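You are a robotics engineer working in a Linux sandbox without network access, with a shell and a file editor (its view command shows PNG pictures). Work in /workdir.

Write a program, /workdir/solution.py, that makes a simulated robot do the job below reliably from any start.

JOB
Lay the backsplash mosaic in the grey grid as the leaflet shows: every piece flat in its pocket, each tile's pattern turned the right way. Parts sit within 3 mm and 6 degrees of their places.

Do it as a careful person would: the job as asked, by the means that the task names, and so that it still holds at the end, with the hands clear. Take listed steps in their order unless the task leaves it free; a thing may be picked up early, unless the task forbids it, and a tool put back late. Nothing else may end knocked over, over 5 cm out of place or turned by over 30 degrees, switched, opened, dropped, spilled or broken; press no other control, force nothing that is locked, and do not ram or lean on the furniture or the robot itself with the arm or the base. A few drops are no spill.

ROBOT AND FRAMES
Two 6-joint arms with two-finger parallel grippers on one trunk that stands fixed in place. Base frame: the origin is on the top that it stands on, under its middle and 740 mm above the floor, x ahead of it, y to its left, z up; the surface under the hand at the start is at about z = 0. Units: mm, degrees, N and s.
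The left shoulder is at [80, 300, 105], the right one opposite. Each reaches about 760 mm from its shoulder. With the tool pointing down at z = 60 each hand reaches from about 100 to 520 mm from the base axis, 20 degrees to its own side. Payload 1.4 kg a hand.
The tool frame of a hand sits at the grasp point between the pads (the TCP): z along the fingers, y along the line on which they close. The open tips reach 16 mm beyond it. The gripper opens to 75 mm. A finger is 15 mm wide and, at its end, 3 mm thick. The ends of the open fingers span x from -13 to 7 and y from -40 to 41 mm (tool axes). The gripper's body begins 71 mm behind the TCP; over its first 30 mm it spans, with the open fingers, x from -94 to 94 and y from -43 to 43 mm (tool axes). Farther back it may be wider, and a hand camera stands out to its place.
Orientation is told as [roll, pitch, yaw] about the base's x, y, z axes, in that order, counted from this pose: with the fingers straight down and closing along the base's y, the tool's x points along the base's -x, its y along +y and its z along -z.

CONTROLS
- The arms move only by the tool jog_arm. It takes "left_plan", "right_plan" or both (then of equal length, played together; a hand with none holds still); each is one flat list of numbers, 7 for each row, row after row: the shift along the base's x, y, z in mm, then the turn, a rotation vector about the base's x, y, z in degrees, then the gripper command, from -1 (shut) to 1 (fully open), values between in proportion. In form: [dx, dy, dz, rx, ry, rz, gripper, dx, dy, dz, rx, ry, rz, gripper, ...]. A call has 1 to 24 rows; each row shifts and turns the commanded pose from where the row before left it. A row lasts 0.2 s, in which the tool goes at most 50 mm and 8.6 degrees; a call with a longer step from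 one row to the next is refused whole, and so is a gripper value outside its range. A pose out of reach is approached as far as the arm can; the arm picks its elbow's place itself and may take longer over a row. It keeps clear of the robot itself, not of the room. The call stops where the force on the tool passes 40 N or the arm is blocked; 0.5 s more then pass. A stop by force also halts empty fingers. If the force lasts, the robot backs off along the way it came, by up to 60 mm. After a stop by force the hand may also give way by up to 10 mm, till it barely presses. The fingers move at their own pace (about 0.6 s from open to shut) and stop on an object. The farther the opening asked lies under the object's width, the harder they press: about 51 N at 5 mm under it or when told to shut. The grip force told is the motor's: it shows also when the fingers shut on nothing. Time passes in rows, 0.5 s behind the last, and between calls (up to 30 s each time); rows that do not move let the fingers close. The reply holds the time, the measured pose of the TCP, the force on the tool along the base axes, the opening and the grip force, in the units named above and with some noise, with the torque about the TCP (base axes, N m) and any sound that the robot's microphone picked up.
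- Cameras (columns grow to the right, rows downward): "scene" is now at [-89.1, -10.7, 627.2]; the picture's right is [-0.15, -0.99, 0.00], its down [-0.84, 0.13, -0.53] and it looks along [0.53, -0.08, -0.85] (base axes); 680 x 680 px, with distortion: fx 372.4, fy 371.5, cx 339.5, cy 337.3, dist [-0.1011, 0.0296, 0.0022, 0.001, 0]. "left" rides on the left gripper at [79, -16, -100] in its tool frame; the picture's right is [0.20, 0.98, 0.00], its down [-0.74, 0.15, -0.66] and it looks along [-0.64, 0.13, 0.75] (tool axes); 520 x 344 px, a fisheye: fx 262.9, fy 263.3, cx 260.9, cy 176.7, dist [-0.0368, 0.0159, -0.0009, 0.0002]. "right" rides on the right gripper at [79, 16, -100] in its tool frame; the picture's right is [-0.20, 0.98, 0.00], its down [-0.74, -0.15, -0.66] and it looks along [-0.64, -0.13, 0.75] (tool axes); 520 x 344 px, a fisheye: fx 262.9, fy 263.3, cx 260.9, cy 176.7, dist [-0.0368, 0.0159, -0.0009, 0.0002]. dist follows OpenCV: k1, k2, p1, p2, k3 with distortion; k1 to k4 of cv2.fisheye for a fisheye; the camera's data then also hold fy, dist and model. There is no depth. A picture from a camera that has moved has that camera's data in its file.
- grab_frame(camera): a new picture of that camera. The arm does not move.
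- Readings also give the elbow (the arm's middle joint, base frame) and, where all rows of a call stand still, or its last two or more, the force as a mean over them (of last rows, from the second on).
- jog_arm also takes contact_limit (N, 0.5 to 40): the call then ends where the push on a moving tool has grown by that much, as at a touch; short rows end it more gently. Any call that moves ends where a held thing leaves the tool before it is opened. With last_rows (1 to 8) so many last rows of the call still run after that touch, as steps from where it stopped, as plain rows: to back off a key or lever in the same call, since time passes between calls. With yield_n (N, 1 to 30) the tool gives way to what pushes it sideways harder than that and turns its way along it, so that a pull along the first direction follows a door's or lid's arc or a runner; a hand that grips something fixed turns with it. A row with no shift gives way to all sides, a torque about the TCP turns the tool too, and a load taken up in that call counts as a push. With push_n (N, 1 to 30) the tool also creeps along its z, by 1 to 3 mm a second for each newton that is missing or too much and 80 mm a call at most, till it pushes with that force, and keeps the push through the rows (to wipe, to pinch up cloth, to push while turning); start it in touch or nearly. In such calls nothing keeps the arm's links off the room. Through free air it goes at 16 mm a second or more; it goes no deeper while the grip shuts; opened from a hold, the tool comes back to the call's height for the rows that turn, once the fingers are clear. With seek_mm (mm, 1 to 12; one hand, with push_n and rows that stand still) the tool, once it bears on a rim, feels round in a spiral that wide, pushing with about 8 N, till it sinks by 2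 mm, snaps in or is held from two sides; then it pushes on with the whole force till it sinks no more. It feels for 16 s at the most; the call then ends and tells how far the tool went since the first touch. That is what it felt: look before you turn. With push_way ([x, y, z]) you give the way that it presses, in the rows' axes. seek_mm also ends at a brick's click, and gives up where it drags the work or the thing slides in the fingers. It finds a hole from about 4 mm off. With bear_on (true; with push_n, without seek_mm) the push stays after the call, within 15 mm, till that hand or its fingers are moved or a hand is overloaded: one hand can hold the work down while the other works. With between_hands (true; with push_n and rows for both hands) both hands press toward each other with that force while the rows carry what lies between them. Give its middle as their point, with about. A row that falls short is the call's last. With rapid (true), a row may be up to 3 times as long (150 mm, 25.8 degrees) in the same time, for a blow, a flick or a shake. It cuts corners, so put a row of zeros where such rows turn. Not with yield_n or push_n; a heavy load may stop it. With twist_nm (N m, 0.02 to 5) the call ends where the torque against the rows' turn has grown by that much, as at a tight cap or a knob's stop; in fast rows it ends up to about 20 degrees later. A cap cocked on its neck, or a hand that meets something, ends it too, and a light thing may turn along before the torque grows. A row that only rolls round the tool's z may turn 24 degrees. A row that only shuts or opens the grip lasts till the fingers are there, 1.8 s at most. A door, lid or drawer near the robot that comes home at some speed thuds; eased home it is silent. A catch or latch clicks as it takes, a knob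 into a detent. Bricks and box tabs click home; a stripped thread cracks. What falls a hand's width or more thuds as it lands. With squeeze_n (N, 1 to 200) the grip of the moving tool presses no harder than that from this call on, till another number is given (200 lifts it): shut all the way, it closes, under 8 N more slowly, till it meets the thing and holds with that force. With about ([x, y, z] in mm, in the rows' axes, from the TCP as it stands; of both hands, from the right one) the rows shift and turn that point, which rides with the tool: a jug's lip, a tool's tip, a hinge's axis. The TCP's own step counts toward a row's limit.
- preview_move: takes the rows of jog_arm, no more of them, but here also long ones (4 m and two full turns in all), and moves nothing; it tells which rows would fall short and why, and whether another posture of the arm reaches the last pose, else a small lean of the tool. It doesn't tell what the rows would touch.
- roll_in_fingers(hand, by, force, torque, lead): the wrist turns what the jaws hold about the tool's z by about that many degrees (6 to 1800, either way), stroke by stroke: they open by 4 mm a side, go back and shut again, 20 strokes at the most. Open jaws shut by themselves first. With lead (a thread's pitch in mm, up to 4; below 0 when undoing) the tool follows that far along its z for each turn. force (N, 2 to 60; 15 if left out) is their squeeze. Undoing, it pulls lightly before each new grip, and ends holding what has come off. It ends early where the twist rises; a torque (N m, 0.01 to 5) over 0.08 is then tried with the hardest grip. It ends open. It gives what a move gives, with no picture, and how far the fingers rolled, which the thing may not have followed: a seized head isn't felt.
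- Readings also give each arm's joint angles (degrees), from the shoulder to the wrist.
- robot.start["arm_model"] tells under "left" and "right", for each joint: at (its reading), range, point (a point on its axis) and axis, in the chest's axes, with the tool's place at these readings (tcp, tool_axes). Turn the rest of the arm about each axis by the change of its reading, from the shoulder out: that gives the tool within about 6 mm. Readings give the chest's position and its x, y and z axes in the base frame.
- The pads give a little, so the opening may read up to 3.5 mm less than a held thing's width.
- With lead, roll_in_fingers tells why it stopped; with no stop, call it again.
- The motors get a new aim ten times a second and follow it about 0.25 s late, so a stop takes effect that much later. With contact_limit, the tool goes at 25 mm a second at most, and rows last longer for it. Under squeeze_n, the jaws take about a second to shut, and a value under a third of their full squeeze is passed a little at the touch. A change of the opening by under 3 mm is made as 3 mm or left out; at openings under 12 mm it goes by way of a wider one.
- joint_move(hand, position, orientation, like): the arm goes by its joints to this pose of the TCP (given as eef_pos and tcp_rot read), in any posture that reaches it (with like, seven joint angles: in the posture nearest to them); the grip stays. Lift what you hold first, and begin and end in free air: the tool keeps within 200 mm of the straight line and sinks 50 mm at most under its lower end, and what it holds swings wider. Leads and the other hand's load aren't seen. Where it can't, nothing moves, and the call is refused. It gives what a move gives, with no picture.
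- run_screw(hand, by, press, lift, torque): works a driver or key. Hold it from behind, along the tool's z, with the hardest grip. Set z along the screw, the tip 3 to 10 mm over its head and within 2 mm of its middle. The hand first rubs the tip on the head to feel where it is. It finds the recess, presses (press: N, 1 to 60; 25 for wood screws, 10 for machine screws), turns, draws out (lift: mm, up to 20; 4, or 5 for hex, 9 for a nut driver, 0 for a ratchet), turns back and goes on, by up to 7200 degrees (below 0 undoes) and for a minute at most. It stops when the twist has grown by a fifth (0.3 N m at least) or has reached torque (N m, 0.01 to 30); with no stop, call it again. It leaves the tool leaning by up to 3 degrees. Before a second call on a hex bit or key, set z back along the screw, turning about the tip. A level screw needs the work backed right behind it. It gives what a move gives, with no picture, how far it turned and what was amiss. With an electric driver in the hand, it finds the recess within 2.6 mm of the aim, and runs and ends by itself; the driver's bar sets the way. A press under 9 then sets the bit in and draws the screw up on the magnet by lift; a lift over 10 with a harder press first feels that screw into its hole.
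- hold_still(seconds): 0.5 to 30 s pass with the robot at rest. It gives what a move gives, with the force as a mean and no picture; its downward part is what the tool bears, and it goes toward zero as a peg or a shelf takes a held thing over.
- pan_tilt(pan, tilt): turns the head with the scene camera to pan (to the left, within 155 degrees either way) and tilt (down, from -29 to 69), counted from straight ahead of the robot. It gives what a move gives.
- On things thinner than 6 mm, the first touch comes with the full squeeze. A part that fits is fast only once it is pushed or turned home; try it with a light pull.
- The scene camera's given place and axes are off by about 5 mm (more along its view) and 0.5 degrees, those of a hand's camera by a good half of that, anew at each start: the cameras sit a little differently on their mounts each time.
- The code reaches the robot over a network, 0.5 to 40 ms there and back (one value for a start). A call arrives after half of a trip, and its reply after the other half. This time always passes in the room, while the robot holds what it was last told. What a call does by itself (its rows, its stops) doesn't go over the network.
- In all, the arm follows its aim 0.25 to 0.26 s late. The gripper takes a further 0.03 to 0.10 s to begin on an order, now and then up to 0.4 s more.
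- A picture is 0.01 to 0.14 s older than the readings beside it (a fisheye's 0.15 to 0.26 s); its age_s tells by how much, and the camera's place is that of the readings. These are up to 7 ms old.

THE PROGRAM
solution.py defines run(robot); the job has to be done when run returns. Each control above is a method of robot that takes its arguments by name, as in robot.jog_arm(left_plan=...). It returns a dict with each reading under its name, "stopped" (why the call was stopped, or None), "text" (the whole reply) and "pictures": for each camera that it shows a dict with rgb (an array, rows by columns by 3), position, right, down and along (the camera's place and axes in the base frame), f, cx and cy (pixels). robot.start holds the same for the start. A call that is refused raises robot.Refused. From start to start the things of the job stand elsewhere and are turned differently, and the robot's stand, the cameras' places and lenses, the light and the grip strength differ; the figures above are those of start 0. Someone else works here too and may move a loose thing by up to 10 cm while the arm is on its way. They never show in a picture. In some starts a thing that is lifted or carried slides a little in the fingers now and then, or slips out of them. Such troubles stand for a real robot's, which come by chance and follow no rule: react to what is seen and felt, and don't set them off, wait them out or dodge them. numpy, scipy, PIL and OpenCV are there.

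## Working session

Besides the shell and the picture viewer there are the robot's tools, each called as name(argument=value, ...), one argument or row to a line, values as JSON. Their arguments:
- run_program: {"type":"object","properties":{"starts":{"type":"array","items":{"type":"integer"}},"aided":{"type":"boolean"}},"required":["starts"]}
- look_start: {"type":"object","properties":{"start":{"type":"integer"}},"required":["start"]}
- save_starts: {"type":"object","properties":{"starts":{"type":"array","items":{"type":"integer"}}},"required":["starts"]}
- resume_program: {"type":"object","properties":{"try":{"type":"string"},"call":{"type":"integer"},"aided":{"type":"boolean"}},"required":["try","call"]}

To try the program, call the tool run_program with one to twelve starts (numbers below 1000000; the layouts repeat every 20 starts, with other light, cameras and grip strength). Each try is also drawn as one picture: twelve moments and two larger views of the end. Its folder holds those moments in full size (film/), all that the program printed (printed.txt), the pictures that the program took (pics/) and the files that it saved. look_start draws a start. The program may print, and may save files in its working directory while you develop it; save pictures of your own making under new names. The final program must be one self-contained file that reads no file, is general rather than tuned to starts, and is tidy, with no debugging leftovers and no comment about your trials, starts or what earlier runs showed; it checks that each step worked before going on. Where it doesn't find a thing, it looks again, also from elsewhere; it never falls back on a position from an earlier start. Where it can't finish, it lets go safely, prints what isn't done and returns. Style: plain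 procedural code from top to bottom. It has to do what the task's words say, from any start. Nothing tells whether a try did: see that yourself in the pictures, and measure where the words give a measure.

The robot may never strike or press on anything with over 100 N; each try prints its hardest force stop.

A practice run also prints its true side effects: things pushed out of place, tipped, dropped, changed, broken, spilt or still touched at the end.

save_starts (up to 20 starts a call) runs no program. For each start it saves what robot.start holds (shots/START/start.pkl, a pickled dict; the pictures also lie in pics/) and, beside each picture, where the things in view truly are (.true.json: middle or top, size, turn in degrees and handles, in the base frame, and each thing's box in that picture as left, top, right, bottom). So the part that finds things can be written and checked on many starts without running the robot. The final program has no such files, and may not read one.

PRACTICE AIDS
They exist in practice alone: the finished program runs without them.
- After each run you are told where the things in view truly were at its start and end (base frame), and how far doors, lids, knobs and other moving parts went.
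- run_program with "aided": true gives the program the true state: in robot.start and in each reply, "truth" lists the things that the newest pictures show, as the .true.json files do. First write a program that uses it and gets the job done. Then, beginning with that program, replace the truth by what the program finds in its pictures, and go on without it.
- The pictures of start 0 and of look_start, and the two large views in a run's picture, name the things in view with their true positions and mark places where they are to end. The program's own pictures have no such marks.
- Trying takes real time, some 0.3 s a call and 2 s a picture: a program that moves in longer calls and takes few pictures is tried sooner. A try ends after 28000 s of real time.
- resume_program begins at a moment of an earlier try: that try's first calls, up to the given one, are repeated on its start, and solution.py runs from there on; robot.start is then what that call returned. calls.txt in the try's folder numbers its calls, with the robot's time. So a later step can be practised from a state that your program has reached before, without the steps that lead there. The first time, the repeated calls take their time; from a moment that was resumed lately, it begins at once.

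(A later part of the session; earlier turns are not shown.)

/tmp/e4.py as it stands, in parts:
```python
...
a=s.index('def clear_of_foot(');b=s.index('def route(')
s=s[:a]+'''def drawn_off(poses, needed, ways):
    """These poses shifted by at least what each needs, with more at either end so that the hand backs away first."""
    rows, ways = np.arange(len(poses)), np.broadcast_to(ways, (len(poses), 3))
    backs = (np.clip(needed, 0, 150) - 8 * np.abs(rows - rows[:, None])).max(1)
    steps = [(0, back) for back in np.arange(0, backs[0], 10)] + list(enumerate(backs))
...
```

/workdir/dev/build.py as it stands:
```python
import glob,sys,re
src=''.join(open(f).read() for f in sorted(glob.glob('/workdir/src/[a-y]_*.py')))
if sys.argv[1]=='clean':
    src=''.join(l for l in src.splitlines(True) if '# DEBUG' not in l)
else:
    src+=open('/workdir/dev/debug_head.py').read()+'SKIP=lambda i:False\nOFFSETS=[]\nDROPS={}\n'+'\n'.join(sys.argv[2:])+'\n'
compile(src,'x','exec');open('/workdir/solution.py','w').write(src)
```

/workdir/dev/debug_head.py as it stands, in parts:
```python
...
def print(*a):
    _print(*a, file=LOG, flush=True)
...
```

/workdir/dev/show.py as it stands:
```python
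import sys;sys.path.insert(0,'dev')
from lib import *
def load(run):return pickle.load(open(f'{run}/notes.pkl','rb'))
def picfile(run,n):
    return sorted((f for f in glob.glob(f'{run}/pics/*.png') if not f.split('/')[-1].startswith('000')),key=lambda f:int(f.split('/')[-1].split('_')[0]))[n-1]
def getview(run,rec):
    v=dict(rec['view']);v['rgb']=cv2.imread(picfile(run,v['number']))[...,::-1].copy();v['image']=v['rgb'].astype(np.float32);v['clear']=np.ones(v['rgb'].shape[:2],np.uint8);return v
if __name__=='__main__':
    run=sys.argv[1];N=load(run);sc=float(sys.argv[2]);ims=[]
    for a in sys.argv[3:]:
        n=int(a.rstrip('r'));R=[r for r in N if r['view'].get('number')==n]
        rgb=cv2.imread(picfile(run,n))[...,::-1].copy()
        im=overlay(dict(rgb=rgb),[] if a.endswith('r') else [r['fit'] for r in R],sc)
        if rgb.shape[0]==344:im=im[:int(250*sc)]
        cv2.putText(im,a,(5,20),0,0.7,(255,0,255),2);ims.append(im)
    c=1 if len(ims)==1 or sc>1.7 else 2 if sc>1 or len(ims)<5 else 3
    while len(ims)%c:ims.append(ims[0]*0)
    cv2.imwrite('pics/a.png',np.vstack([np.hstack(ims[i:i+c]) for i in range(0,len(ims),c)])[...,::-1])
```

View /workdir/pics/a.png

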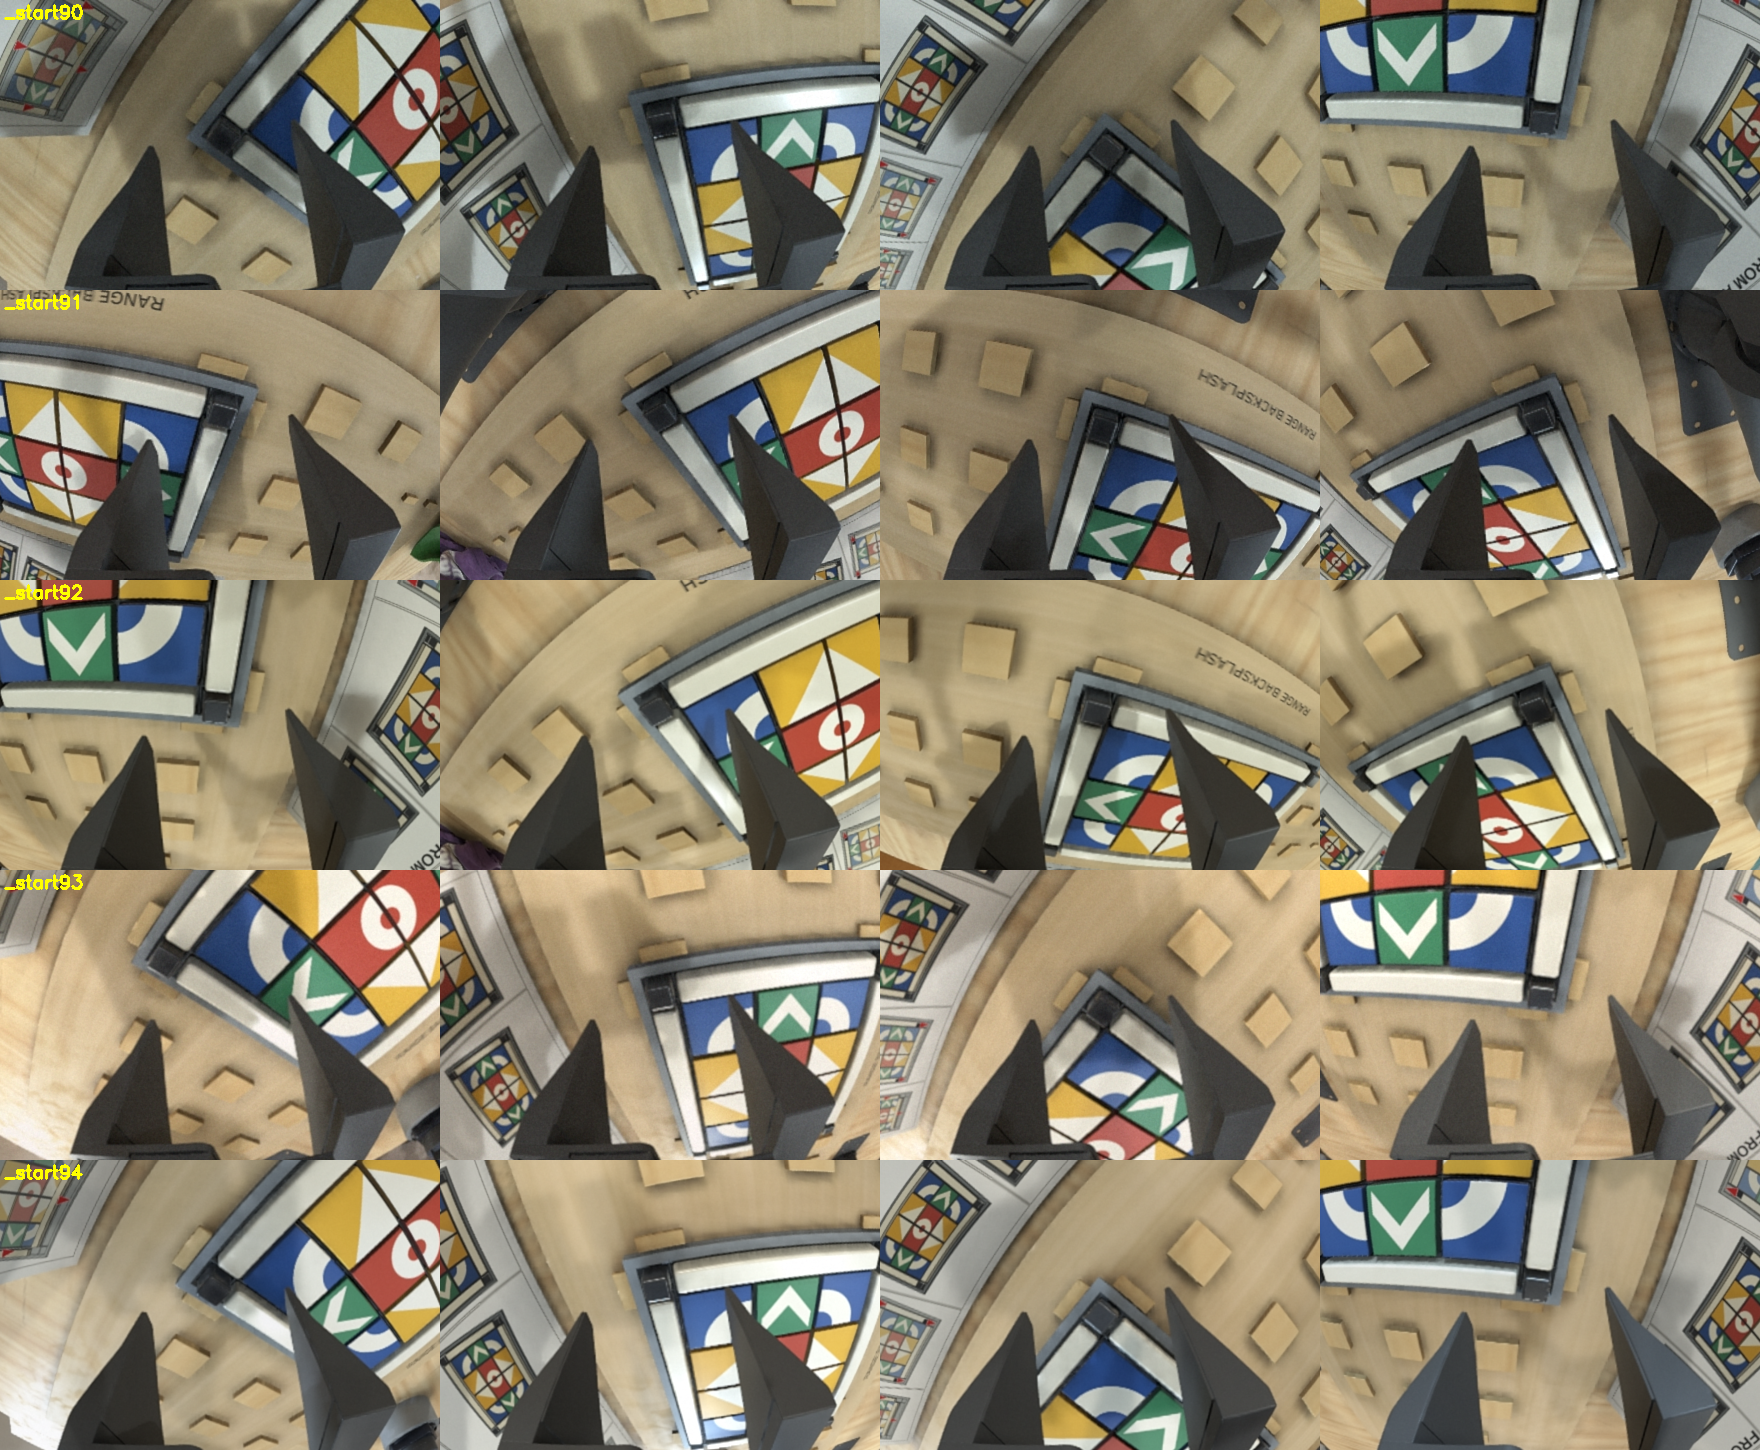

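```bash
cd /workdir; cat > dev/end.py <<'E'
import sys,glob,cv2,numpy as np
ims=[]
for run in sys.argv[1:]:
    im=cv2.imread(sorted(glob.glob(run+'/film/*.png'))[-1]);h=cv2.cvtColor(im,cv2.COLOR_BGR2HSV).astype(int)
    m=((h[...,1]>170)&(h[...,2]>90)&(np.abs(h[...,0]-108)<10)).astype(np.float32)
    s=cv2.blur(m,(70,50));s[:im.shape[0]//3]=0;y,x=np.argwhere(s>0.9*s.max()).mean(0).astype(int)
    c=cv2.resize(im[y-55:y+55,x-80:x+80],None,fx=3,fy=3,interpolation=cv2.INTER_CUBIC);cv2.putText(c,run.split('_')[-1],(4,18),0,0.6,(0,0,0),2);ims.append(c)
while len(ims)%3:ims.append(ims[0]*0)
cv2.imwrite('pics/a.png',np.vstack([np.hstack(ims[i:i+3]) for i in range(0,len(ims),3)]));print(im.shape)
E
python3 dev/end.py runs/024_start9*
```

```text
/workdir/dev/end.py:6: RuntimeWarning: Mean of empty slice.
  s=cv2.blur(m,(70,50));s[:im.shape[0]//3]=0;y,x=np.argwhere(s>0.9*s.max()).mean(0).astype(int)
numpy/_core/_methods.py:136: RuntimeWarning: invalid value encountered in divide
  ret = um.true_divide(
/workdir/dev/end.py:6: RuntimeWarning: invalid value encountered in cast
  s=cv2.blur(m,(70,50));s[:im.shape[0]//3]=0;y,x=np.argwhere(s>0.9*s.max()).mean(0).astype(int)
/workdir/dev/end.py:7: RuntimeWarning: overflow encountered in scalar subtract
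  c=cv2.resize(im[y-55:y+55,x-80:x+80],None,fx=3,fy=3,interpolation=cv2.INTER_CUBIC);cv2.putText(c,run.split('_')[-1],(4,18),0,0.6,(0,0,0),2);ims.append(c)
Traceback (most recent call last):
  File "/workdir/dev/end.py", line 7, in <module>
    c=cv2.resize(im[y-55:y+55,x-80:x+80],None,fx=3,fy=3,interpolation=cv2.INTER_CUBIC);cv2.putText(c,run.split('_')[-1],(4,18),0,0.6,(0,0,0),2);ims.append(c)
cv2.error: OpenCV(4.12.0) /io/opencv/modules/imgproc/src/resize.cpp:4208: error: (-215:Assertion failed) !ssize.empty() in function 'resize'
```

View /workdir/pics/a.png

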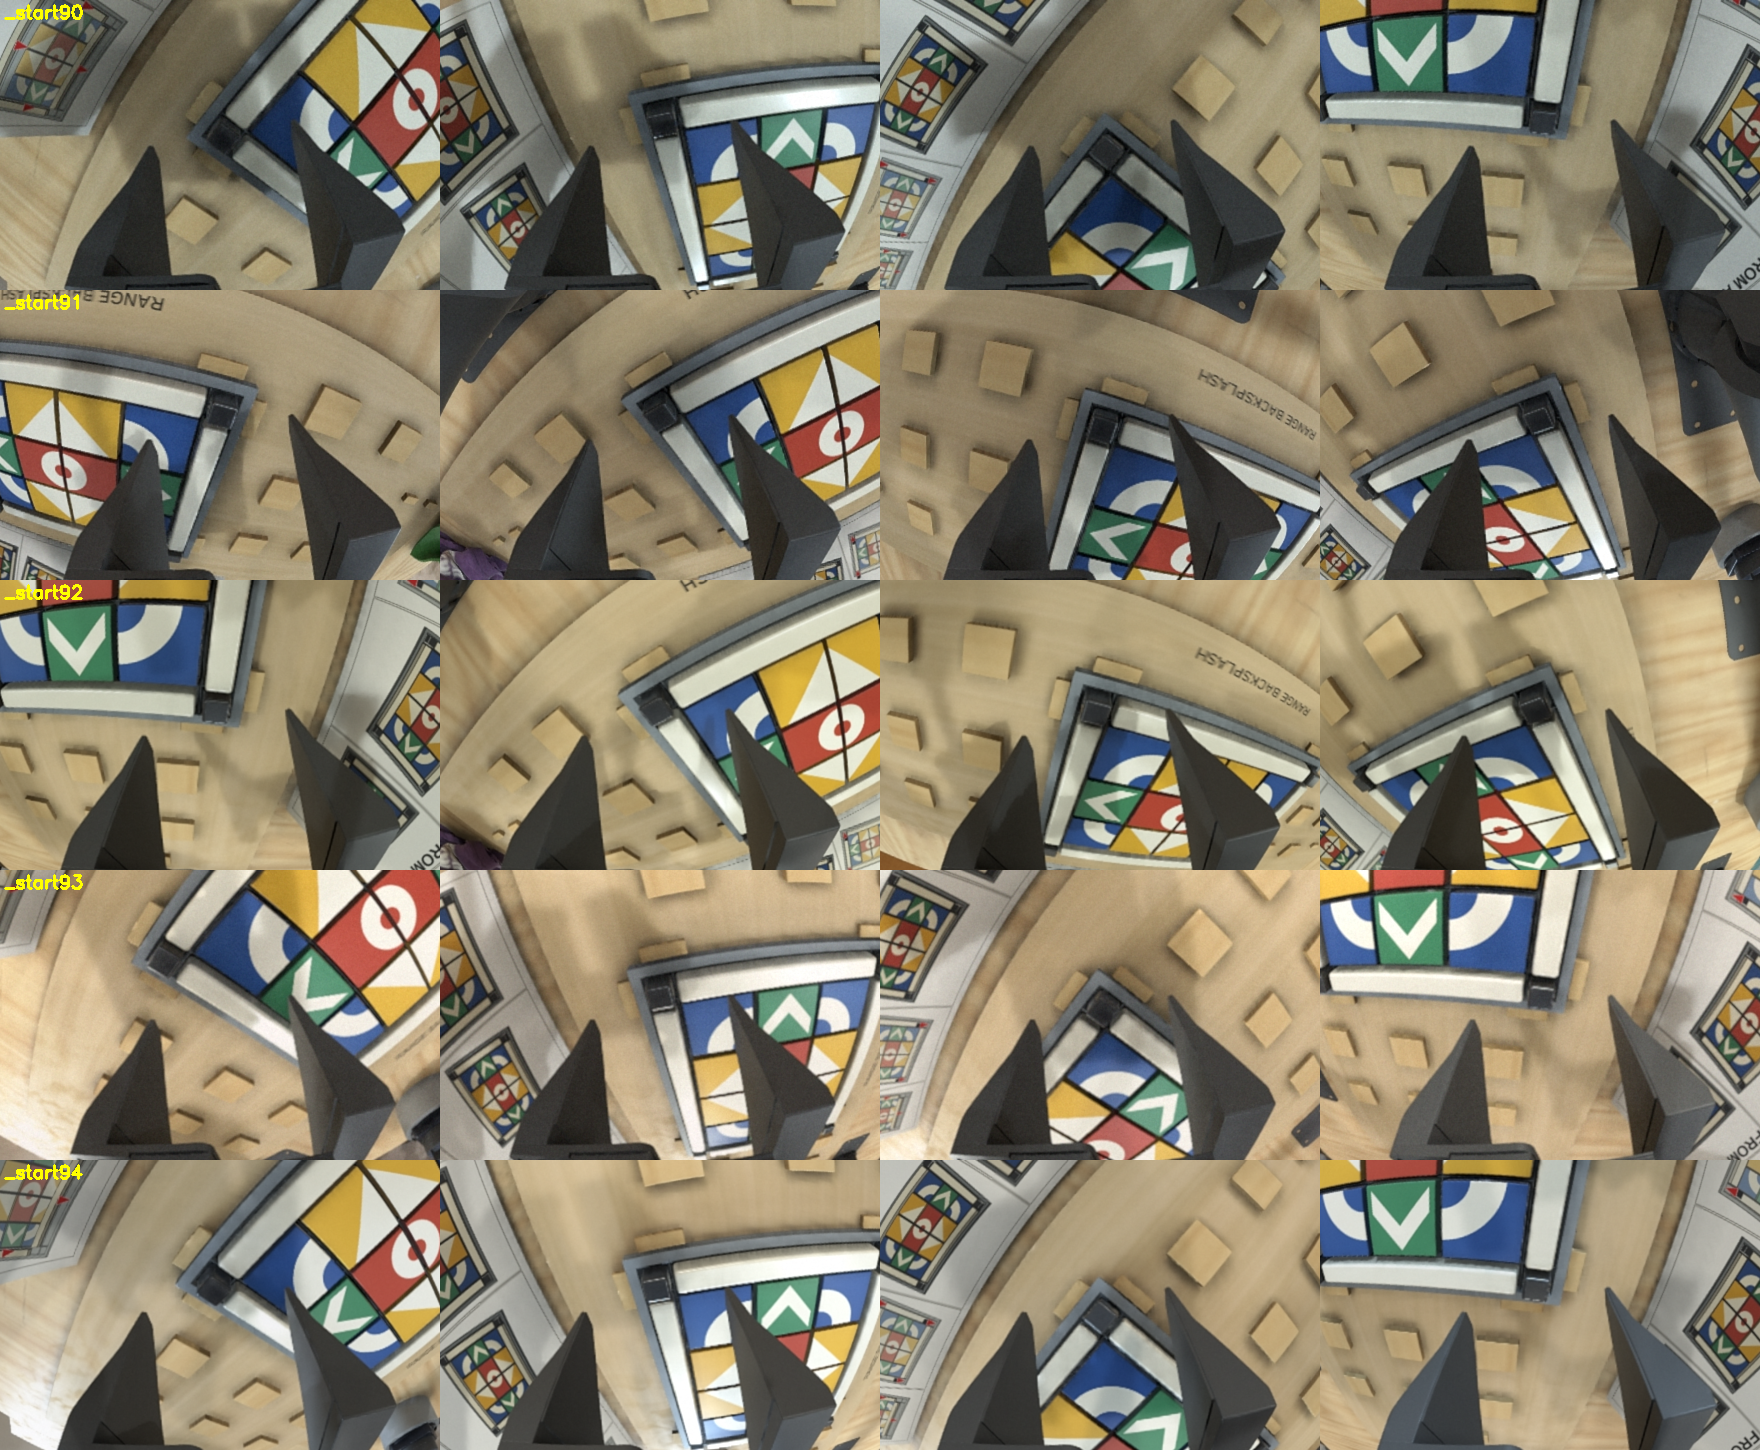

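```bash
cd /workdir; cat > dev/end.py <<'E'
import sys,glob,cv2,numpy as np
ims=[]
for run in sys.argv[1:]:
    im=cv2.imread(sorted(glob.glob(run+'/film/*.png'))[-1]);f=im.astype(float)
    m=(f[...,0]>1.3*f[...,2]+15).astype(np.float32);k=im.shape[0]/680
    m[:int(im.shape[0]*0.38)]=0;m[int(im.shape[0]*0.62):]=0;m[:,:int(im.shape[1]*0.3)]=0;m[:,int(im.shape[1]*0.7):]=0
    y,x=np.argwhere(m>0).mean(0).astype(int);a,b=int(60*k),int(85*k)
    c=cv2.resize(im[y-a:y+a,x-b:x+b],(510,360),interpolation=cv2.INTER_CUBIC);cv2.putText(c,run.split('_')[-1],(4,18),0,0.6,(0,0,0),2);ims.append(c)
while len(ims)%3:ims.append(ims[0]*0)
cv2.imwrite('pics/a.png',np.vstack([np.hstack(ims[i:i+3]) for i in range(0,len(ims),3)]));print(im.shape)
E
python3 dev/end.py runs/024_start9*
```

```text
(400, 640, 3)
```

View /workdir/pics/a.png

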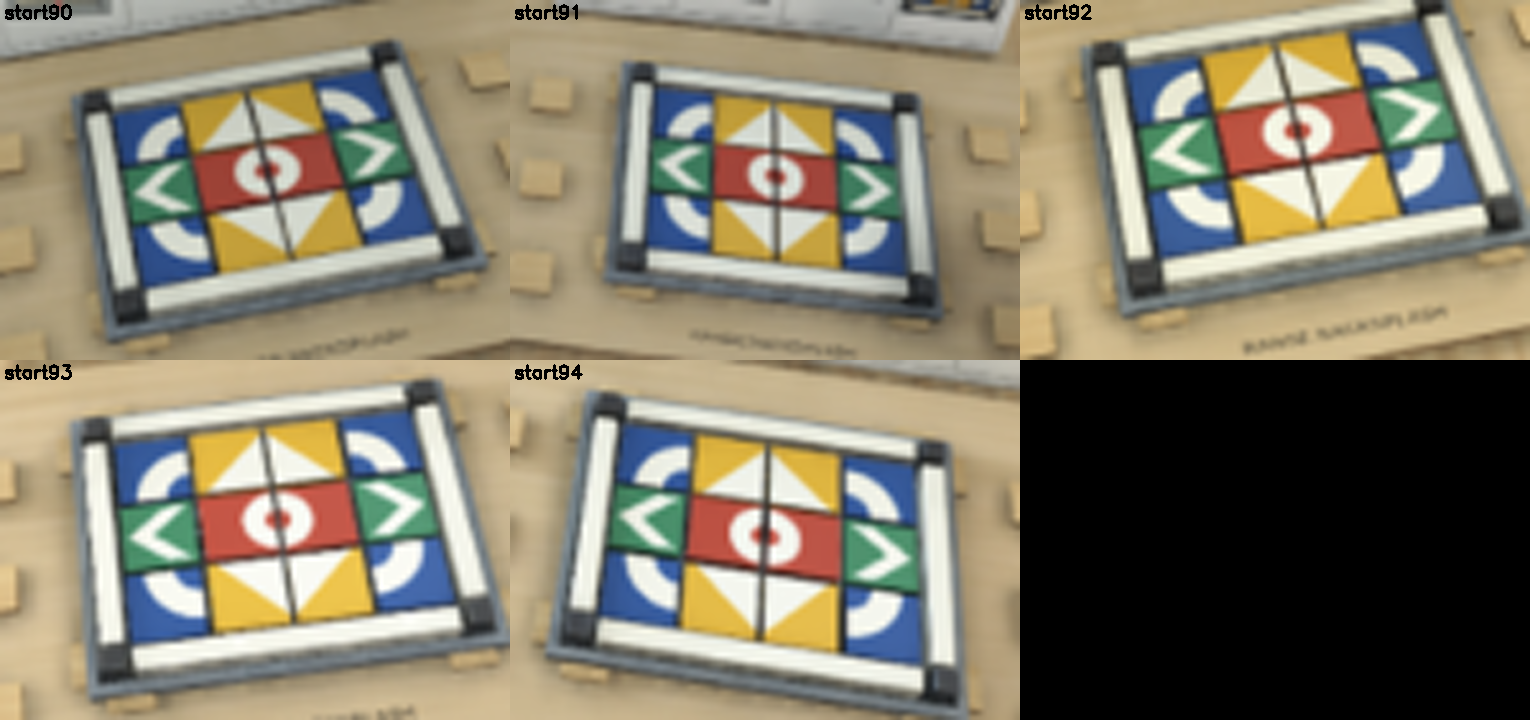

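```bash
cd /workdir; cp solution.py keep/clean_024.py; cat dev/fin.py; python3 dev/fin.py runs/023_start8{0,1,3,4,6,9} 2>&1 | cut -c1-220 | head -40; cat dev/cr.py
```

```text
import sys;sys.path.insert(0,'dev')
from show import *
TRAY={**{k:(285,-65) for k in(0,9,13)},**{k:(285,-165) for k in(1,4,11,19)},**{k:(335,-115) for k in(2,5,8,10,12,15,16,17,18)},**{k:(285,-115) for k in(3,6,7,14)}}
for run in sys.argv[1:]:
    N=load(run);c=np.array(TRAY[int(run.split('start')[1])%20]);P=[s for st in STEPS for s in st];last={};leaf=[]
    for r in N:
        for v in r['views']:
            T=v.get('truth') or [];T=T['things'] if isinstance(T,dict) else T
            for t in T:
                if 'leaflet' in t['name'] and (not leaf or (leaf[-1][1]!=t['centre'] and v['number']>leaf[-1][0])):leaf.append((v['number'],t['centre']))
                for i,(k,x,y,yaw) in enumerate(P):
                    if k in t['name'] and np.hypot(*(np.array(t['centre'][:2])-c-(x,y)))<12 and v['number']>=last.get(i,(0,))[0]:
                        last[i]=(v['number'],np.array(t['centre'])-(*(c+(x,y)),0),wrapped(t['yaw']-yaw,SYMMETRY[k]),t['tilt'])
    bad=[(i,last.get(i)) for i in range(20) if i not in last or np.abs(last[i][1][:2]).max()>2.5 or abs(last[i][1][2]-(21 if i<12 else 24 if i<16 else 26))>0.6 or abs(last[i][2])>5 or last[i][3]>3]
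    print(run,'bad',bad,'cubes',[(last[i][0],*last[i][1],last[i][2],last[i][3]) for i in range(16,20) if i in last].__repr__().replace('np.float64',''),'leaflet',leaf)
runs/023_start80 bad [] cubes [(311, (0.0), (1.0), (26.0), 0.0, 0), (313, (0.0), (1.0), (26.0), 0.0, 0), (311, (0.0), (1.0), (26.0), 1.0, 0), (313, (0.0), (1.0), (26.0), -1.0, 0)] leaflet [(212, [564.0, -99.0, 133.0])]
runs/023_start81 bad [(13, (355, array([ 0.,  0., 24.]), 0.0, 180)), (14, (356, array([ 0.,  0., 24.]), 0.0, 180)), (15, (356, array([ 0., -1., 24.]), 0.0, 180))] cubes [(356, (0.0), (0.0), (26.0), 0.0, 0), (353, (0.0), 
runs/023_start83 bad [(13, (286, array([ 0.,  0., 24.]), 0.0, 180))] cubes [(284, (1.0), (0.0), (26.0), 0.0, 0), (286, (0.0), (-1.0), (26.0), 0.0, 0), (268, (1.0), (0.0), (26.0), -1.0, 0), (286, (-1.0), (0.0), (26.0), 0.
runs/023_start84 bad [] cubes [(277, (0.0), (1.0), (26.0), 0.0, 0), (281, (1.0), (1.0), (26.0), 0.0, 0), (279, (0.0), (0.0), (26.0), 0.0, 0), (281, (0.0), (1.0), (26.0), 0.0, 0)] leaflet [(200, [556.0, -174.0, 133.0])]
runs/023_start86 bad [] cubes [(287, (1.0), (0.0), (26.0), 0.0, 0), (289, (1.0), (1.0), (26.0), -1.0, 0), (286, (1.0), (0.0), (26.0), 0.0, 0), (289, (0.0), (0.0), (26.0), 0.0, 0)] leaflet [(199, [555.0, -140.0, 133.0])]
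runs/023_start89 bad [(15, (446, array([ 1.,  0., 24.]), 0.0, 180))] cubes [(444, (1.0), (0.0), (26.0), 1.0, 0), (446, (1.0), (1.0), (26.0), 0.0, 0), (444, (1.0), (1.0), (26.0), 0.0, 0), (446, (1.0), (0.0), (26.0), 0.0, 
import sys;sys.path.insert(0,'dev')
from show import *
# cr.py run scale n:x0,y0,x1,y1 ...
run=sys.argv[1];sc=float(sys.argv[2]);ims=[]
for a in sys.argv[3:]:
    n,_,b=a.partition(':');im=cv2.imread(picfile(run,int(n)));x0,y0,x1,y1=map(int,(b or '0,0,520,260').split(','))
    im=cv2.resize(im[y0:y1,x0:x1],None,fx=sc,fy=sc,interpolation=cv2.INTER_CUBIC);cv2.putText(im,n,(5,20),0,0.7,(255,0,255),2);ims.append(im)
h=max(i.shape[0] for i in ims);w=max(i.shape[1] for i in ims);ims=[np.pad(i,((0,h-i.shape[0]),(0,w-i.shape[1]),(0,0))) for i in ims]
c=max(1,min(len(ims),1650//w))
while len(ims)%c:ims.append(ims[0]*0)
cv2.imwrite('pics/a.png',np.vstack([np.hstack(ims[i:i+c]) for i in range(0,len(ims),c)]))
```

```bash
cd /workdir; grep -n "piece at\|ROLL\|SIDE\|TRUTH.*strip\|DROP" runs/023_start81/log.txt | sed -n '13,70p' | cut -c1-170
```

```text
329:blue piece at (-52, -78) ('right', 14, 90, 8.5)  [ 189. -347.] t 664.2 # 109
376:short piece at (0, 114) ('left', 0, 0, 5.5)  [290. 188.] t 740.4 # 124
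387:   TRUTH short border strip [285.0, 180.0, 27.0] 0.0 0 [19.0, 34.0]
390:short piece at (0, 114) ('left', 0, 0, 5.5)  [293. 189.] t 791.6 # 128
400:   TEST ROLL
401:   ROLL 1.4 [ 338.97 -156.69   41.  ] -90 [ 0.84  0.   -0.54] [ 0.23  0.95 -0.75] [-0.    1.    0.01]
406:   TRUTH short border strip [330.0, -168.0, 34.0] -91.0 90 [26.0, 42.0]
409:short piece at (0, 114) ('right', 0, 180, 4.8)  [ 339. -159.] t 863.4 # 133
416:   TRUTH short border strip [330.0, -168.0, 34.0] -91.0 90 [26.0, 42.0]
419:short piece at (0, 114) ('right', 7, 0, 8.4)  [ 338. -160.] t 884.6 # 137
423:   ON ITS SIDE 14.1
424:   ROLL 10.7 [ 248.98 -156.99   41.  ] 90 [ 0.83 -0.12 -0.54] [-0.84 -0.    0.  ] [ 0.98 -0.02 -0.18]
430:   TRUTH short border strip [245.0, -162.0, 34.0] 92.0 0 [26.0, 41.0]
433:short piece at (0, 114) ('right', 0, 0, 5.0)  [ 254. -154.] t 936.5 # 141
452:   TRUTH short border strip [286.0, -51.0, 24.0] 0.0 0 [16.0, 31.0]
455:short piece at (0, -114) ('right', 0, 0, 2.5)  [ 295. -493.] t 976.3 # 148
466:   TEST DROP 0.8812249431590365
472:   TRUTH short border strip [292.0, -328.0, 20.0] 0.0 180 [12.0, 27.0]
477:   TRUTH short border strip [292.0, -328.0, 20.0] 0.0 180 [12.0, 27.0]
481:short piece at (0, -114) ('right', 0, 0, 2.8)  [ 297. -313.] t 1038.8 # 157
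500:   TRUTH short border strip [285.0, -279.0, 24.0] 0.0 180 [16.0, 31.0]
514:long piece at (88, 0) ('right', 0, 0, 7.5)  [ 292. -547.] t 1181.0 # 174
522:   TEST DROP 0.3599727792034303
533:   TRUTH long border strip [369.0, -472.0, 20.0] 23.0 90 [12.0, 28.0]
549:long piece at (88, 0) ('right', 0, 0, 7.5)  [ 322. -478.] t 1350.3 # 195
558:   TRUTH long border strip [369.0, -472.0, 20.0] 23.0 90 [12.0, 28.0]
561:long piece at (88, 0) ('right', 0, 0, 7.4)  [ 379. -463.] t 1370.0 # 199
568:   ON ITS SIDE 14.4
569:   ROLL 1.1 [ 338.97 -156.69   41.  ] 0 [-0.01  0.84 -0.54] [ 85.08 353.11   5.57] [-0.39  0.91 -0.16]
574:   TRUTH long border strip [330.0, -165.0, 34.0] 2.0 180 [26.0, 41.0]
577:long piece at (88, 0) ('right', 0, 0, 7.5)  [ 339. -157.] t 1412.6 # 203
597:   TRUTH long border strip [373.0, -165.0, 24.0] 90.0 180 [16.0, 31.0]
600:long piece at (-88, 0) ('left', -7, 0, 5.2)  [292. 236.] t 1468.9 # 210
608:   TEST ROLL
609:   ROLL 0.9 [ 248.98 -156.99   41.  ] 0 [ 0.12 -0.83 -0.54] [-0.4  -1.41  1.21] [-0.01  1.    0.  ]
614:   TRUTH long border strip [238.0, -162.0, 34.0] 0.0 90 [26.0, 42.0]
617:long piece at (-88, 0) ('right', 7, 0, 4.7)  [ 246. -155.] t 1542.5 # 215
621:   ON ITS SIDE 14.4
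635:   TRUTH long border strip [198.0, -165.0, 24.0] 90.0 90 [16.0, 32.0]
638:long piece at (-88, 0) ('left', -7, 180, 14.0)  [ 206. -158.] t 1590.6 # 222
644:   ON ITS SIDE 14.1
645:   ROLL 30.7 [ 338.97 -156.69   41.  ] 90 [ 0.83 -0.12 -0.54] [-0.12  0.83  0.  ] [-0.98 -0.   -0.19]
650:   TRUTH long border strip [330.0, -167.0, 34.0] 90.0 180 [26.0, 41.0]
653:long piece at (-88, 0) ('right', 7, 0, 4.4)  [ 338. -157.] t 1670.9 # 226
677:   TRUTH long border strip [198.0, -163.0, 26.0] 89.0 179 [16.0, 35.0]
680:long piece at (-88, 0) ('left', -7, 180, 7.5)  [ 207. -156.] t 1732.5 # 233
704:   TRUTH long border strip [197.0, -166.0, 24.0] 90.0 180 [16.0, 31.0]
754:corner piece at (88, 114) ('left', -14, 0, 43.3)  [400.  68.] t 2036.7 # 268
781:corner piece at (88, -114) ('right', 0, 0, 30.3)  [ 467. -446.] t 2143.1 # 277
789:   TEST DROP 0.3659752111269169
810:corner piece at (88, -114) ('right', 0, 0, 16.6)  [ 434. -384.] t 2245.7 # 290
831:corner piece at (-88, 114) ('left', 0, 90, 8.0)  [409. 187.] t 2335.8 # 299
853:corner piece at (-88, -114) ('right', -30, 0, 64.7) relay [ 481. -417.] t 2441.2 # 310
869:corner piece at (-88, -114) ('left', -30, 180, 26.3) relay [294. -77.] t 2523.2 # 316
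881:corner piece at (-88, -114) ('right', 7, 90, 10.2)  [ 291. -133.] t 2606.5 # 322
904:verify blue piece at (52, 78) 0.94
906:verify yellow piece at (52, 26) 0.96
908:verify yellow piece at (52, -26) 0.98
```

```bash
cd /workdir; python3 dev/cr.py runs/023_start81 2.5 143:130,0,340,220 159:130,0,340,220 139:130,0,340,220 145:130,0,340,220 161:130,0,340,220 218:130,0,340,220
```

```text
(no output)
```

View /workdir/pics/a.png

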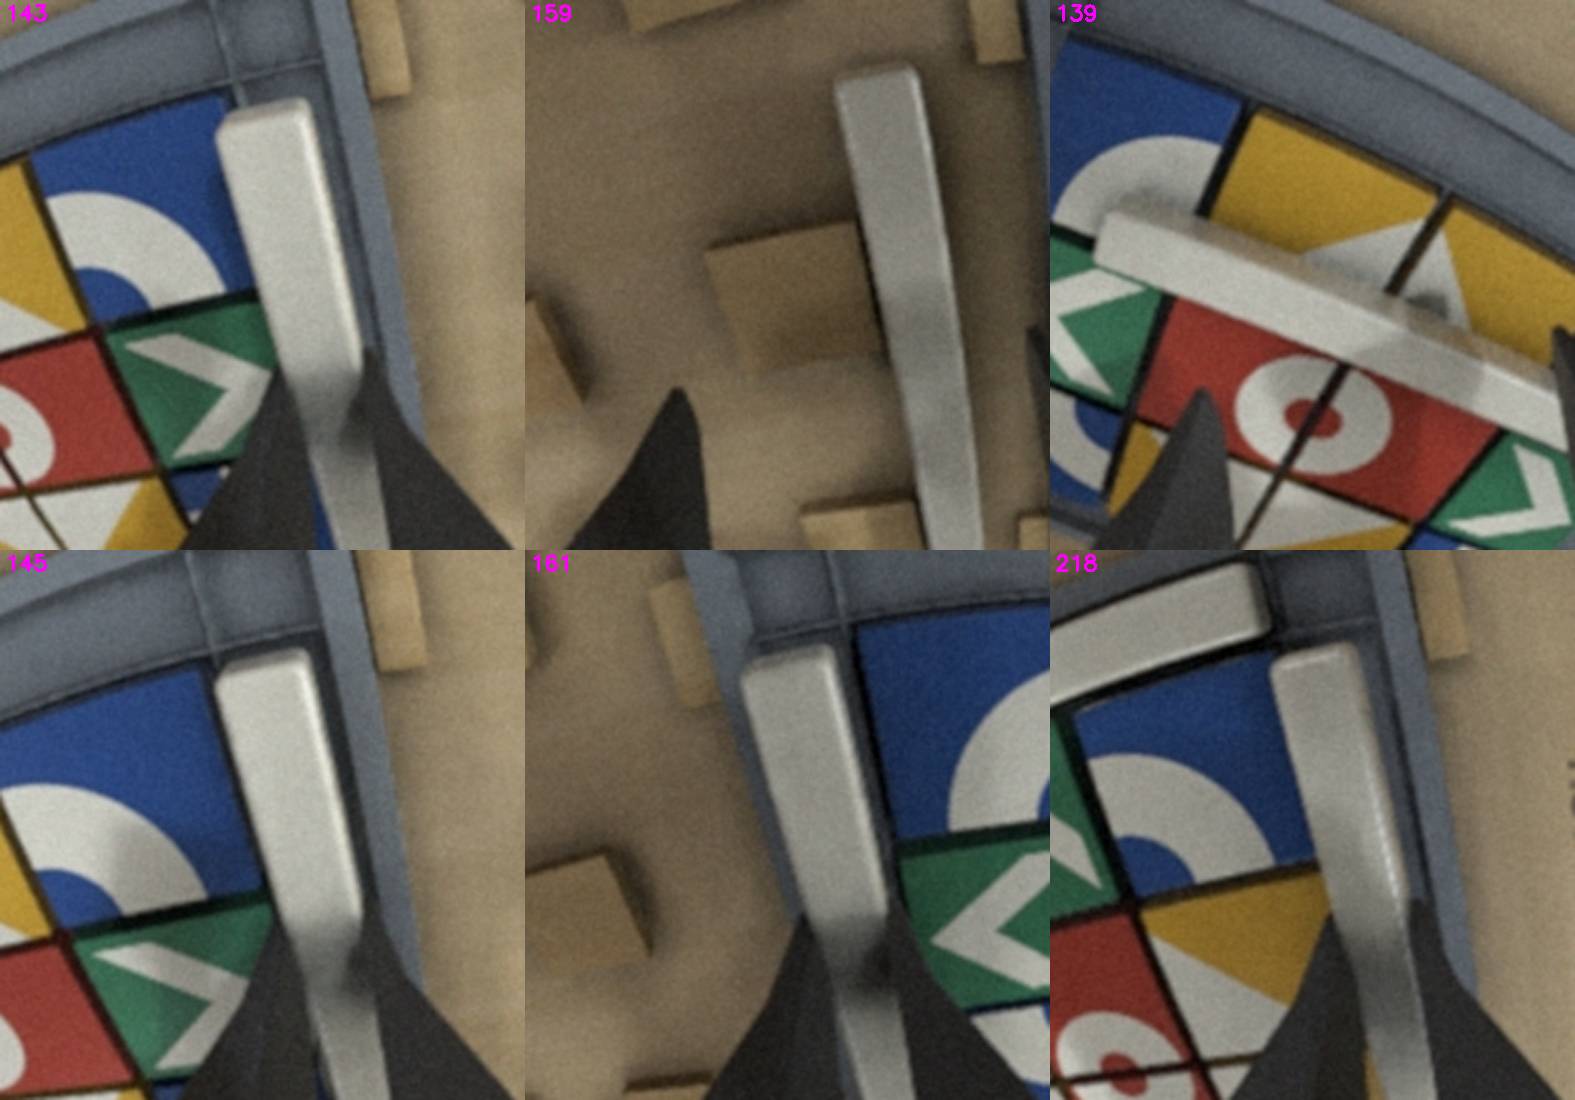

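```bash
cd /workdir; python3 dev/build.py debug "ATTEMPTS=7" "$(cat dev/stress1.txt)"
```

```text
(no output)
```

run_program(
  starts=[95,96,97,98,99,101,104,107],
  aided=true,
)

```text
start 95: the program ran to its end; ended at 2285 s after 1163 calls; force stops 0; side effects: none; picture: runs/025_start95/film.png
truly, at the start (base frame, mm): blue tile middle [230.0, 75.0, 24.0], turned -93.0 degrees; yellow tile middle [230.0, -385.0, 24.0], turned -178.0 degrees; yellow tile middle [315.0, 155.0, 24.0], turned -89.0 degrees; blue tile middle [230.0, -305.0, 24.0], turned -92.0 degrees; green tile middle [400.0, -305.0, 24.0], turned -87.0 degrees; red tile middle [315.0, -385.0, 24.0], turned 93.0 degrees; red tile middle [400.0, 155.0, 24.0], turned -2.0 degrees; green tile middle [315.0, -305.0, 24.0], turned 89.0 degrees; blue tile middle [230.0, 155.0, 24.0], turned -177.0 degrees; yellow tile middle [315.0, 75.0, 24.0], turned -1.0 degrees; yellow tile middle [400.0, -385.0, 24.0], turned 179.0 degrees; blue tile middle [400.0, 75.0, 24.0], turned 88.0 degrees; long border strip middle [335.0, 280.0, 27.0], turned 0.0 degrees; short border strip middle [335.0, 230.0, 27.0], turned 0.0 degrees; long border strip middle [335.0, -510.0, 27.0], turned 0.0 degrees; short border strip middle [335.0, -460.0, 27.0], turned 0.0 degrees
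truly, at the end (base frame, mm): purple t-shirt middle [287.0, -708.0, 44.0], its own corners (two of the hem, then the upper outer ends) [[295.0, -802.0, 3.0], [269.0, -698.0, 2.0], [416.0, -789.0, 12.0], [228.0, -777.0, 1.0]], the middle of its top edge [319.0, -598.0, 5.0], 12% lying open
real 2365 cpu 266 empty []

start 96: the program ran to its end; ended at 2194 s after 1157 calls; force stops 0; side effects: none; picture: runs/025_start96/film.png
truly, at the start (base frame, mm): blue tile middle [230.0, 75.0, 24.0], turned -93.0 degrees; yellow tile middle [230.0, -385.0, 24.0], turned -178.0 degrees; yellow tile middle [315.0, 155.0, 24.0], turned -89.0 degrees; blue tile middle [230.0, -305.0, 24.0], turned -92.0 degrees; green tile middle [400.0, -305.0, 24.0], turned -87.0 degrees; red tile middle [315.0, -385.0, 24.0], turned 93.0 degrees; red tile middle [400.0, 155.0, 24.0], turned -2.0 degrees; green tile middle [315.0, -305.0, 24.0], turned 89.0 degrees; blue tile middle [230.0, 155.0, 24.0], turned -177.0 degrees; yellow tile middle [315.0, 75.0, 24.0], turned -1.0 degrees; yellow tile middle [400.0, -385.0, 24.0], turned 179.0 degrees; blue tile middle [400.0, 75.0, 24.0], turned 88.0 degrees; long border strip middle [335.0, 280.0, 27.0], turned 0.0 degrees; short border strip middle [335.0, 230.0, 27.0], turned 0.0 degrees; long border strip middle [335.0, -510.0, 27.0], turned 0.0 degrees; short border strip middle [335.0, -460.0, 27.0], turned 0.0 degrees
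truly, at the end (base frame, mm): purple t-shirt middle [287.0, -708.0, 44.0], its own corners (two of the hem, then the upper outer ends) [[295.0, -802.0, 3.0], [269.0, -698.0, 2.0], [416.0, -789.0, 12.0], [228.0, -777.0, 1.0]], the middle of its top edge [319.0, -598.0, 5.0], 12% lying open
real 2284 cpu 231 empty []

start 97: the program ran to its end; ended at 2255 s after 1181 calls; force stops 0; side effects: none; picture: runs/025_start97/film.png
truly, at the start (base frame, mm): blue tile middle [230.0, 75.0, 24.0], turned -93.0 degrees; yellow tile middle [230.0, -385.0, 24.0], turned -178.0 degrees; yellow tile middle [315.0, 155.0, 24.0], turned -89.0 degrees; blue tile middle [230.0, -305.0, 24.0], turned -92.0 degrees; green tile middle [400.0, -305.0, 24.0], turned -87.0 degrees; red tile middle [315.0, -385.0, 24.0], turned 93.0 degrees; red tile middle [400.0, 155.0, 24.0], turned -2.0 degrees; green tile middle [315.0, -305.0, 24.0], turned 89.0 degrees; blue tile middle [230.0, 155.0, 24.0], turned -177.0 degrees; yellow tile middle [315.0, 75.0, 24.0], turned -1.0 degrees; yellow tile middle [400.0, -385.0, 24.0], turned 179.0 degrees; blue tile middle [400.0, 75.0, 24.0], turned 88.0 degrees; long border strip middle [335.0, 280.0, 27.0], turned 0.0 degrees; short border strip middle [335.0, 230.0, 27.0], turned 0.0 degrees; long border strip middle [335.0, -510.0, 27.0], turned 0.0 degrees; short border strip middle [335.0, -460.0, 27.0], turned 0.0 degrees
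truly, at the end (base frame, mm): purple t-shirt middle [287.0, -708.0, 44.0], its own corners (two of the hem, then the upper outer ends) [[295.0, -802.0, 3.0], [269.0, -698.0, 2.0], [416.0, -789.0, 12.0], [228.0, -777.0, 1.0]], the middle of its top edge [319.0, -598.0, 5.0], 12% lying open
real 2343 cpu 192 empty []

start 98: the program ran to its end; ended at 2010 s after 1036 calls; force stops 0; side effects: none; picture: runs/025_start98/film.png
truly, at the start (base frame, mm): blue tile middle [230.0, 75.0, 24.0], turned -93.0 degrees; yellow tile middle [230.0, -385.0, 24.0], turned -178.0 degrees; yellow tile middle [315.0, 155.0, 24.0], turned -89.0 degrees; blue tile middle [230.0, -305.0, 24.0], turned -92.0 degrees; green tile middle [400.0, -305.0, 24.0], turned -87.0 degrees; red tile middle [315.0, -385.0, 24.0], turned 93.0 degrees; red tile middle [400.0, 155.0, 24.0], turned -2.0 degrees; green tile middle [315.0, -305.0, 24.0], turned 89.0 degrees; blue tile middle [230.0, 155.0, 24.0], turned -177.0 degrees; yellow tile middle [315.0, 75.0, 24.0], turned -1.0 degrees; yellow tile middle [400.0, -385.0, 24.0], turned 179.0 degrees; blue tile middle [400.0, 75.0, 24.0], turned 88.0 degrees; long border strip middle [335.0, 280.0, 27.0], turned 0.0 degrees; short border strip middle [335.0, 230.0, 27.0], turned 0.0 degrees; long border strip middle [335.0, -510.0, 27.0], turned 0.0 degrees; short border strip middle [335.0, -460.0, 27.0], turned 0.0 degrees
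truly, at the end (base frame, mm): purple t-shirt middle [287.0, -708.0, 44.0], its own corners (two of the hem, then the upper outer ends) [[295.0, -802.0, 3.0], [269.0, -698.0, 2.0], [416.0, -789.0, 12.0], [228.0, -777.0, 1.0]], the middle of its top edge [319.0, -598.0, 5.0], 12% lying open
real 2113 cpu 212 empty []

start 99: the program ran to its end; ended at 2386 s after 1226 calls; force stops 0; side effects: none; picture: runs/025_start99/film.png
truly, at the start (base frame, mm): blue tile middle [180.0, 25.0, 24.0], turned -93.0 degrees; yellow tile middle [180.0, -435.0, 24.0], turned -178.0 degrees; yellow tile middle [265.0, 105.0, 24.0], turned -89.0 degrees; blue tile middle [180.0, -355.0, 24.0], turned -92.0 degrees; green tile middle [350.0, -355.0, 24.0], turned -87.0 degrees; red tile middle [265.0, -435.0, 24.0], turned 93.0 degrees; red tile middle [350.0, 105.0, 24.0], turned -2.0 degrees; green tile middle [265.0, -355.0, 24.0], turned 89.0 degrees; blue tile middle [180.0, 105.0, 24.0], turned -177.0 degrees; yellow tile middle [265.0, 25.0, 24.0], turned -1.0 degrees; yellow tile middle [350.0, -435.0, 24.0], turned 179.0 degrees; blue tile middle [350.0, 25.0, 24.0], turned 88.0 degrees; long border strip middle [285.0, 230.0, 27.0], turned 0.0 degrees; short border strip middle [285.0, 180.0, 27.0], turned 0.0 degrees; long border strip middle [285.0, -560.0, 27.0], turned 0.0 degrees; short border strip middle [285.0, -510.0, 27.0], turned 0.0 degrees
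truly, at the end (base frame, mm): purple t-shirt middle [237.0, -758.0, 44.0], its own corners (two of the hem, then the upper outer ends) [[245.0, -852.0, 3.0], [219.0, -748.0, 2.0], [366.0, -839.0, 12.0], [178.0, -827.0, 1.0]], the middle of its top edge [269.0, -648.0, 5.0], 12% lying open
real 2501 cpu 305 empty []

start 101: the program ran to its end; ended at 1977 s after 1031 calls; force stops 0; side effects: none; picture: runs/025_start101/film.png
truly, at the start (base frame, mm): blue tile middle [180.0, 25.0, 24.0], turned -93.0 degrees; yellow tile middle [180.0, -435.0, 24.0], turned -178.0 degrees; yellow tile middle [265.0, 105.0, 24.0], turned -89.0 degrees; blue tile middle [180.0, -355.0, 24.0], turned -92.0 degrees; green tile middle [350.0, -355.0, 24.0], turned -87.0 degrees; red tile middle [265.0, -435.0, 24.0], turned 93.0 degrees; red tile middle [350.0, 105.0, 24.0], turned -2.0 degrees; green tile middle [265.0, -355.0, 24.0], turned 89.0 degrees; blue tile middle [180.0, 105.0, 24.0], turned -177.0 degrees; yellow tile middle [265.0, 25.0, 24.0], turned -1.0 degrees; yellow tile middle [350.0, -435.0, 24.0], turned 179.0 degrees; blue tile middle [350.0, 25.0, 24.0], turned 88.0 degrees; long border strip middle [285.0, 230.0, 27.0], turned 0.0 degrees; short border strip middle [285.0, 180.0, 27.0], turned 0.0 degrees; long border strip middle [285.0, -560.0, 27.0], turned 0.0 degrees; short border strip middle [285.0, -510.0, 27.0], turned 0.0 degrees
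truly, at the end (base frame, mm): purple t-shirt middle [237.0, -758.0, 44.0], its own corners (two of the hem, then the upper outer ends) [[245.0, -852.0, 3.0], [219.0, -748.0, 2.0], [366.0, -839.0, 12.0], [178.0, -827.0, 1.0]], the middle of its top edge [269.0, -648.0, 5.0], 12% lying open
real 2131 cpu 246 empty []

start 104: the program ran to its end; ended at 2118 s after 1124 calls; force stops 0; side effects: none; picture: runs/025_start104/film.png
truly, at the start (base frame, mm): blue tile middle [180.0, 25.0, 24.0], turned -93.0 degrees; yellow tile middle [180.0, -435.0, 24.0], turned -178.0 degrees; yellow tile middle [265.0, 105.0, 24.0], turned -89.0 degrees; blue tile middle [180.0, -355.0, 24.0], turned -92.0 degrees; green tile middle [350.0, -355.0, 24.0], turned -87.0 degrees; red tile middle [265.0, -435.0, 24.0], turned 93.0 degrees; red tile middle [350.0, 105.0, 24.0], turned -2.0 degrees; green tile middle [265.0, -355.0, 24.0], turned 89.0 degrees; blue tile middle [180.0, 105.0, 24.0], turned -177.0 degrees; yellow tile middle [265.0, 25.0, 24.0], turned -1.0 degrees; yellow tile middle [350.0, -435.0, 24.0], turned 179.0 degrees; blue tile middle [350.0, 25.0, 24.0], turned 88.0 degrees; long border strip middle [285.0, 230.0, 27.0], turned 0.0 degrees; short border strip middle [285.0, 180.0, 27.0], turned 0.0 degrees; long border strip middle [285.0, -560.0, 27.0], turned 0.0 degrees; short border strip middle [285.0, -510.0, 27.0], turned 0.0 degrees
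truly, at the end (base frame, mm): purple t-shirt middle [237.0, -758.0, 44.0], its own corners (two of the hem, then the upper outer ends) [[245.0, -852.0, 3.0], [219.0, -748.0, 2.0], [366.0, -839.0, 12.0], [178.0, -827.0, 1.0]], the middle of its top edge [269.0, -648.0, 5.0], 12% lying open
real 2263 cpu 257 empty []

start 107: the program ran to its end; ended at 2142 s after 1136 calls; force stops 0; side effects: none; picture: runs/025_start107/film.png
truly, at the start (base frame, mm): blue tile middle [180.0, 75.0, 24.0], turned -93.0 degrees; yellow tile middle [265.0, 155.0, 24.0], turned -89.0 degrees; blue tile middle [180.0, -305.0, 24.0], turned -92.0 degrees; green tile middle [350.0, -305.0, 24.0], turned -87.0 degrees; red tile middle [265.0, -385.0, 24.0], turned 93.0 degrees; red tile middle [350.0, 155.0, 24.0], turned -2.0 degrees; green tile middle [265.0, -305.0, 24.0], turned 89.0 degrees; blue tile middle [180.0, 155.0, 24.0], turned -177.0 degrees; yellow tile middle [265.0, 75.0, 24.0], turned -1.0 degrees; yellow tile middle [350.0, -385.0, 24.0], turned 179.0 degrees; blue tile middle [350.0, 75.0, 24.0], turned 88.0 degrees; long border strip middle [285.0, 280.0, 27.0], turned 0.0 degrees; short border strip middle [285.0, 230.0, 27.0], turned 0.0 degrees; long border strip middle [285.0, -510.0, 27.0], turned 0.0 degrees; short border strip middle [285.0, -460.0, 27.0], turned 0.0 degrees; corner tile middle [431.0, 27.0, 22.0], turned 136.0 degrees
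truly, at the end (base frame, mm): purple t-shirt middle [237.0, -708.0, 44.0], its own corners (two of the hem, then the upper outer ends) [[245.0, -802.0, 3.0], [219.0, -698.0, 2.0], [366.0, -789.0, 12.0], [178.0, -777.0, 1.0]], the middle of its top edge [269.0, -598.0, 5.0], 12% lying open
real 2212 cpu 204 empty []
```

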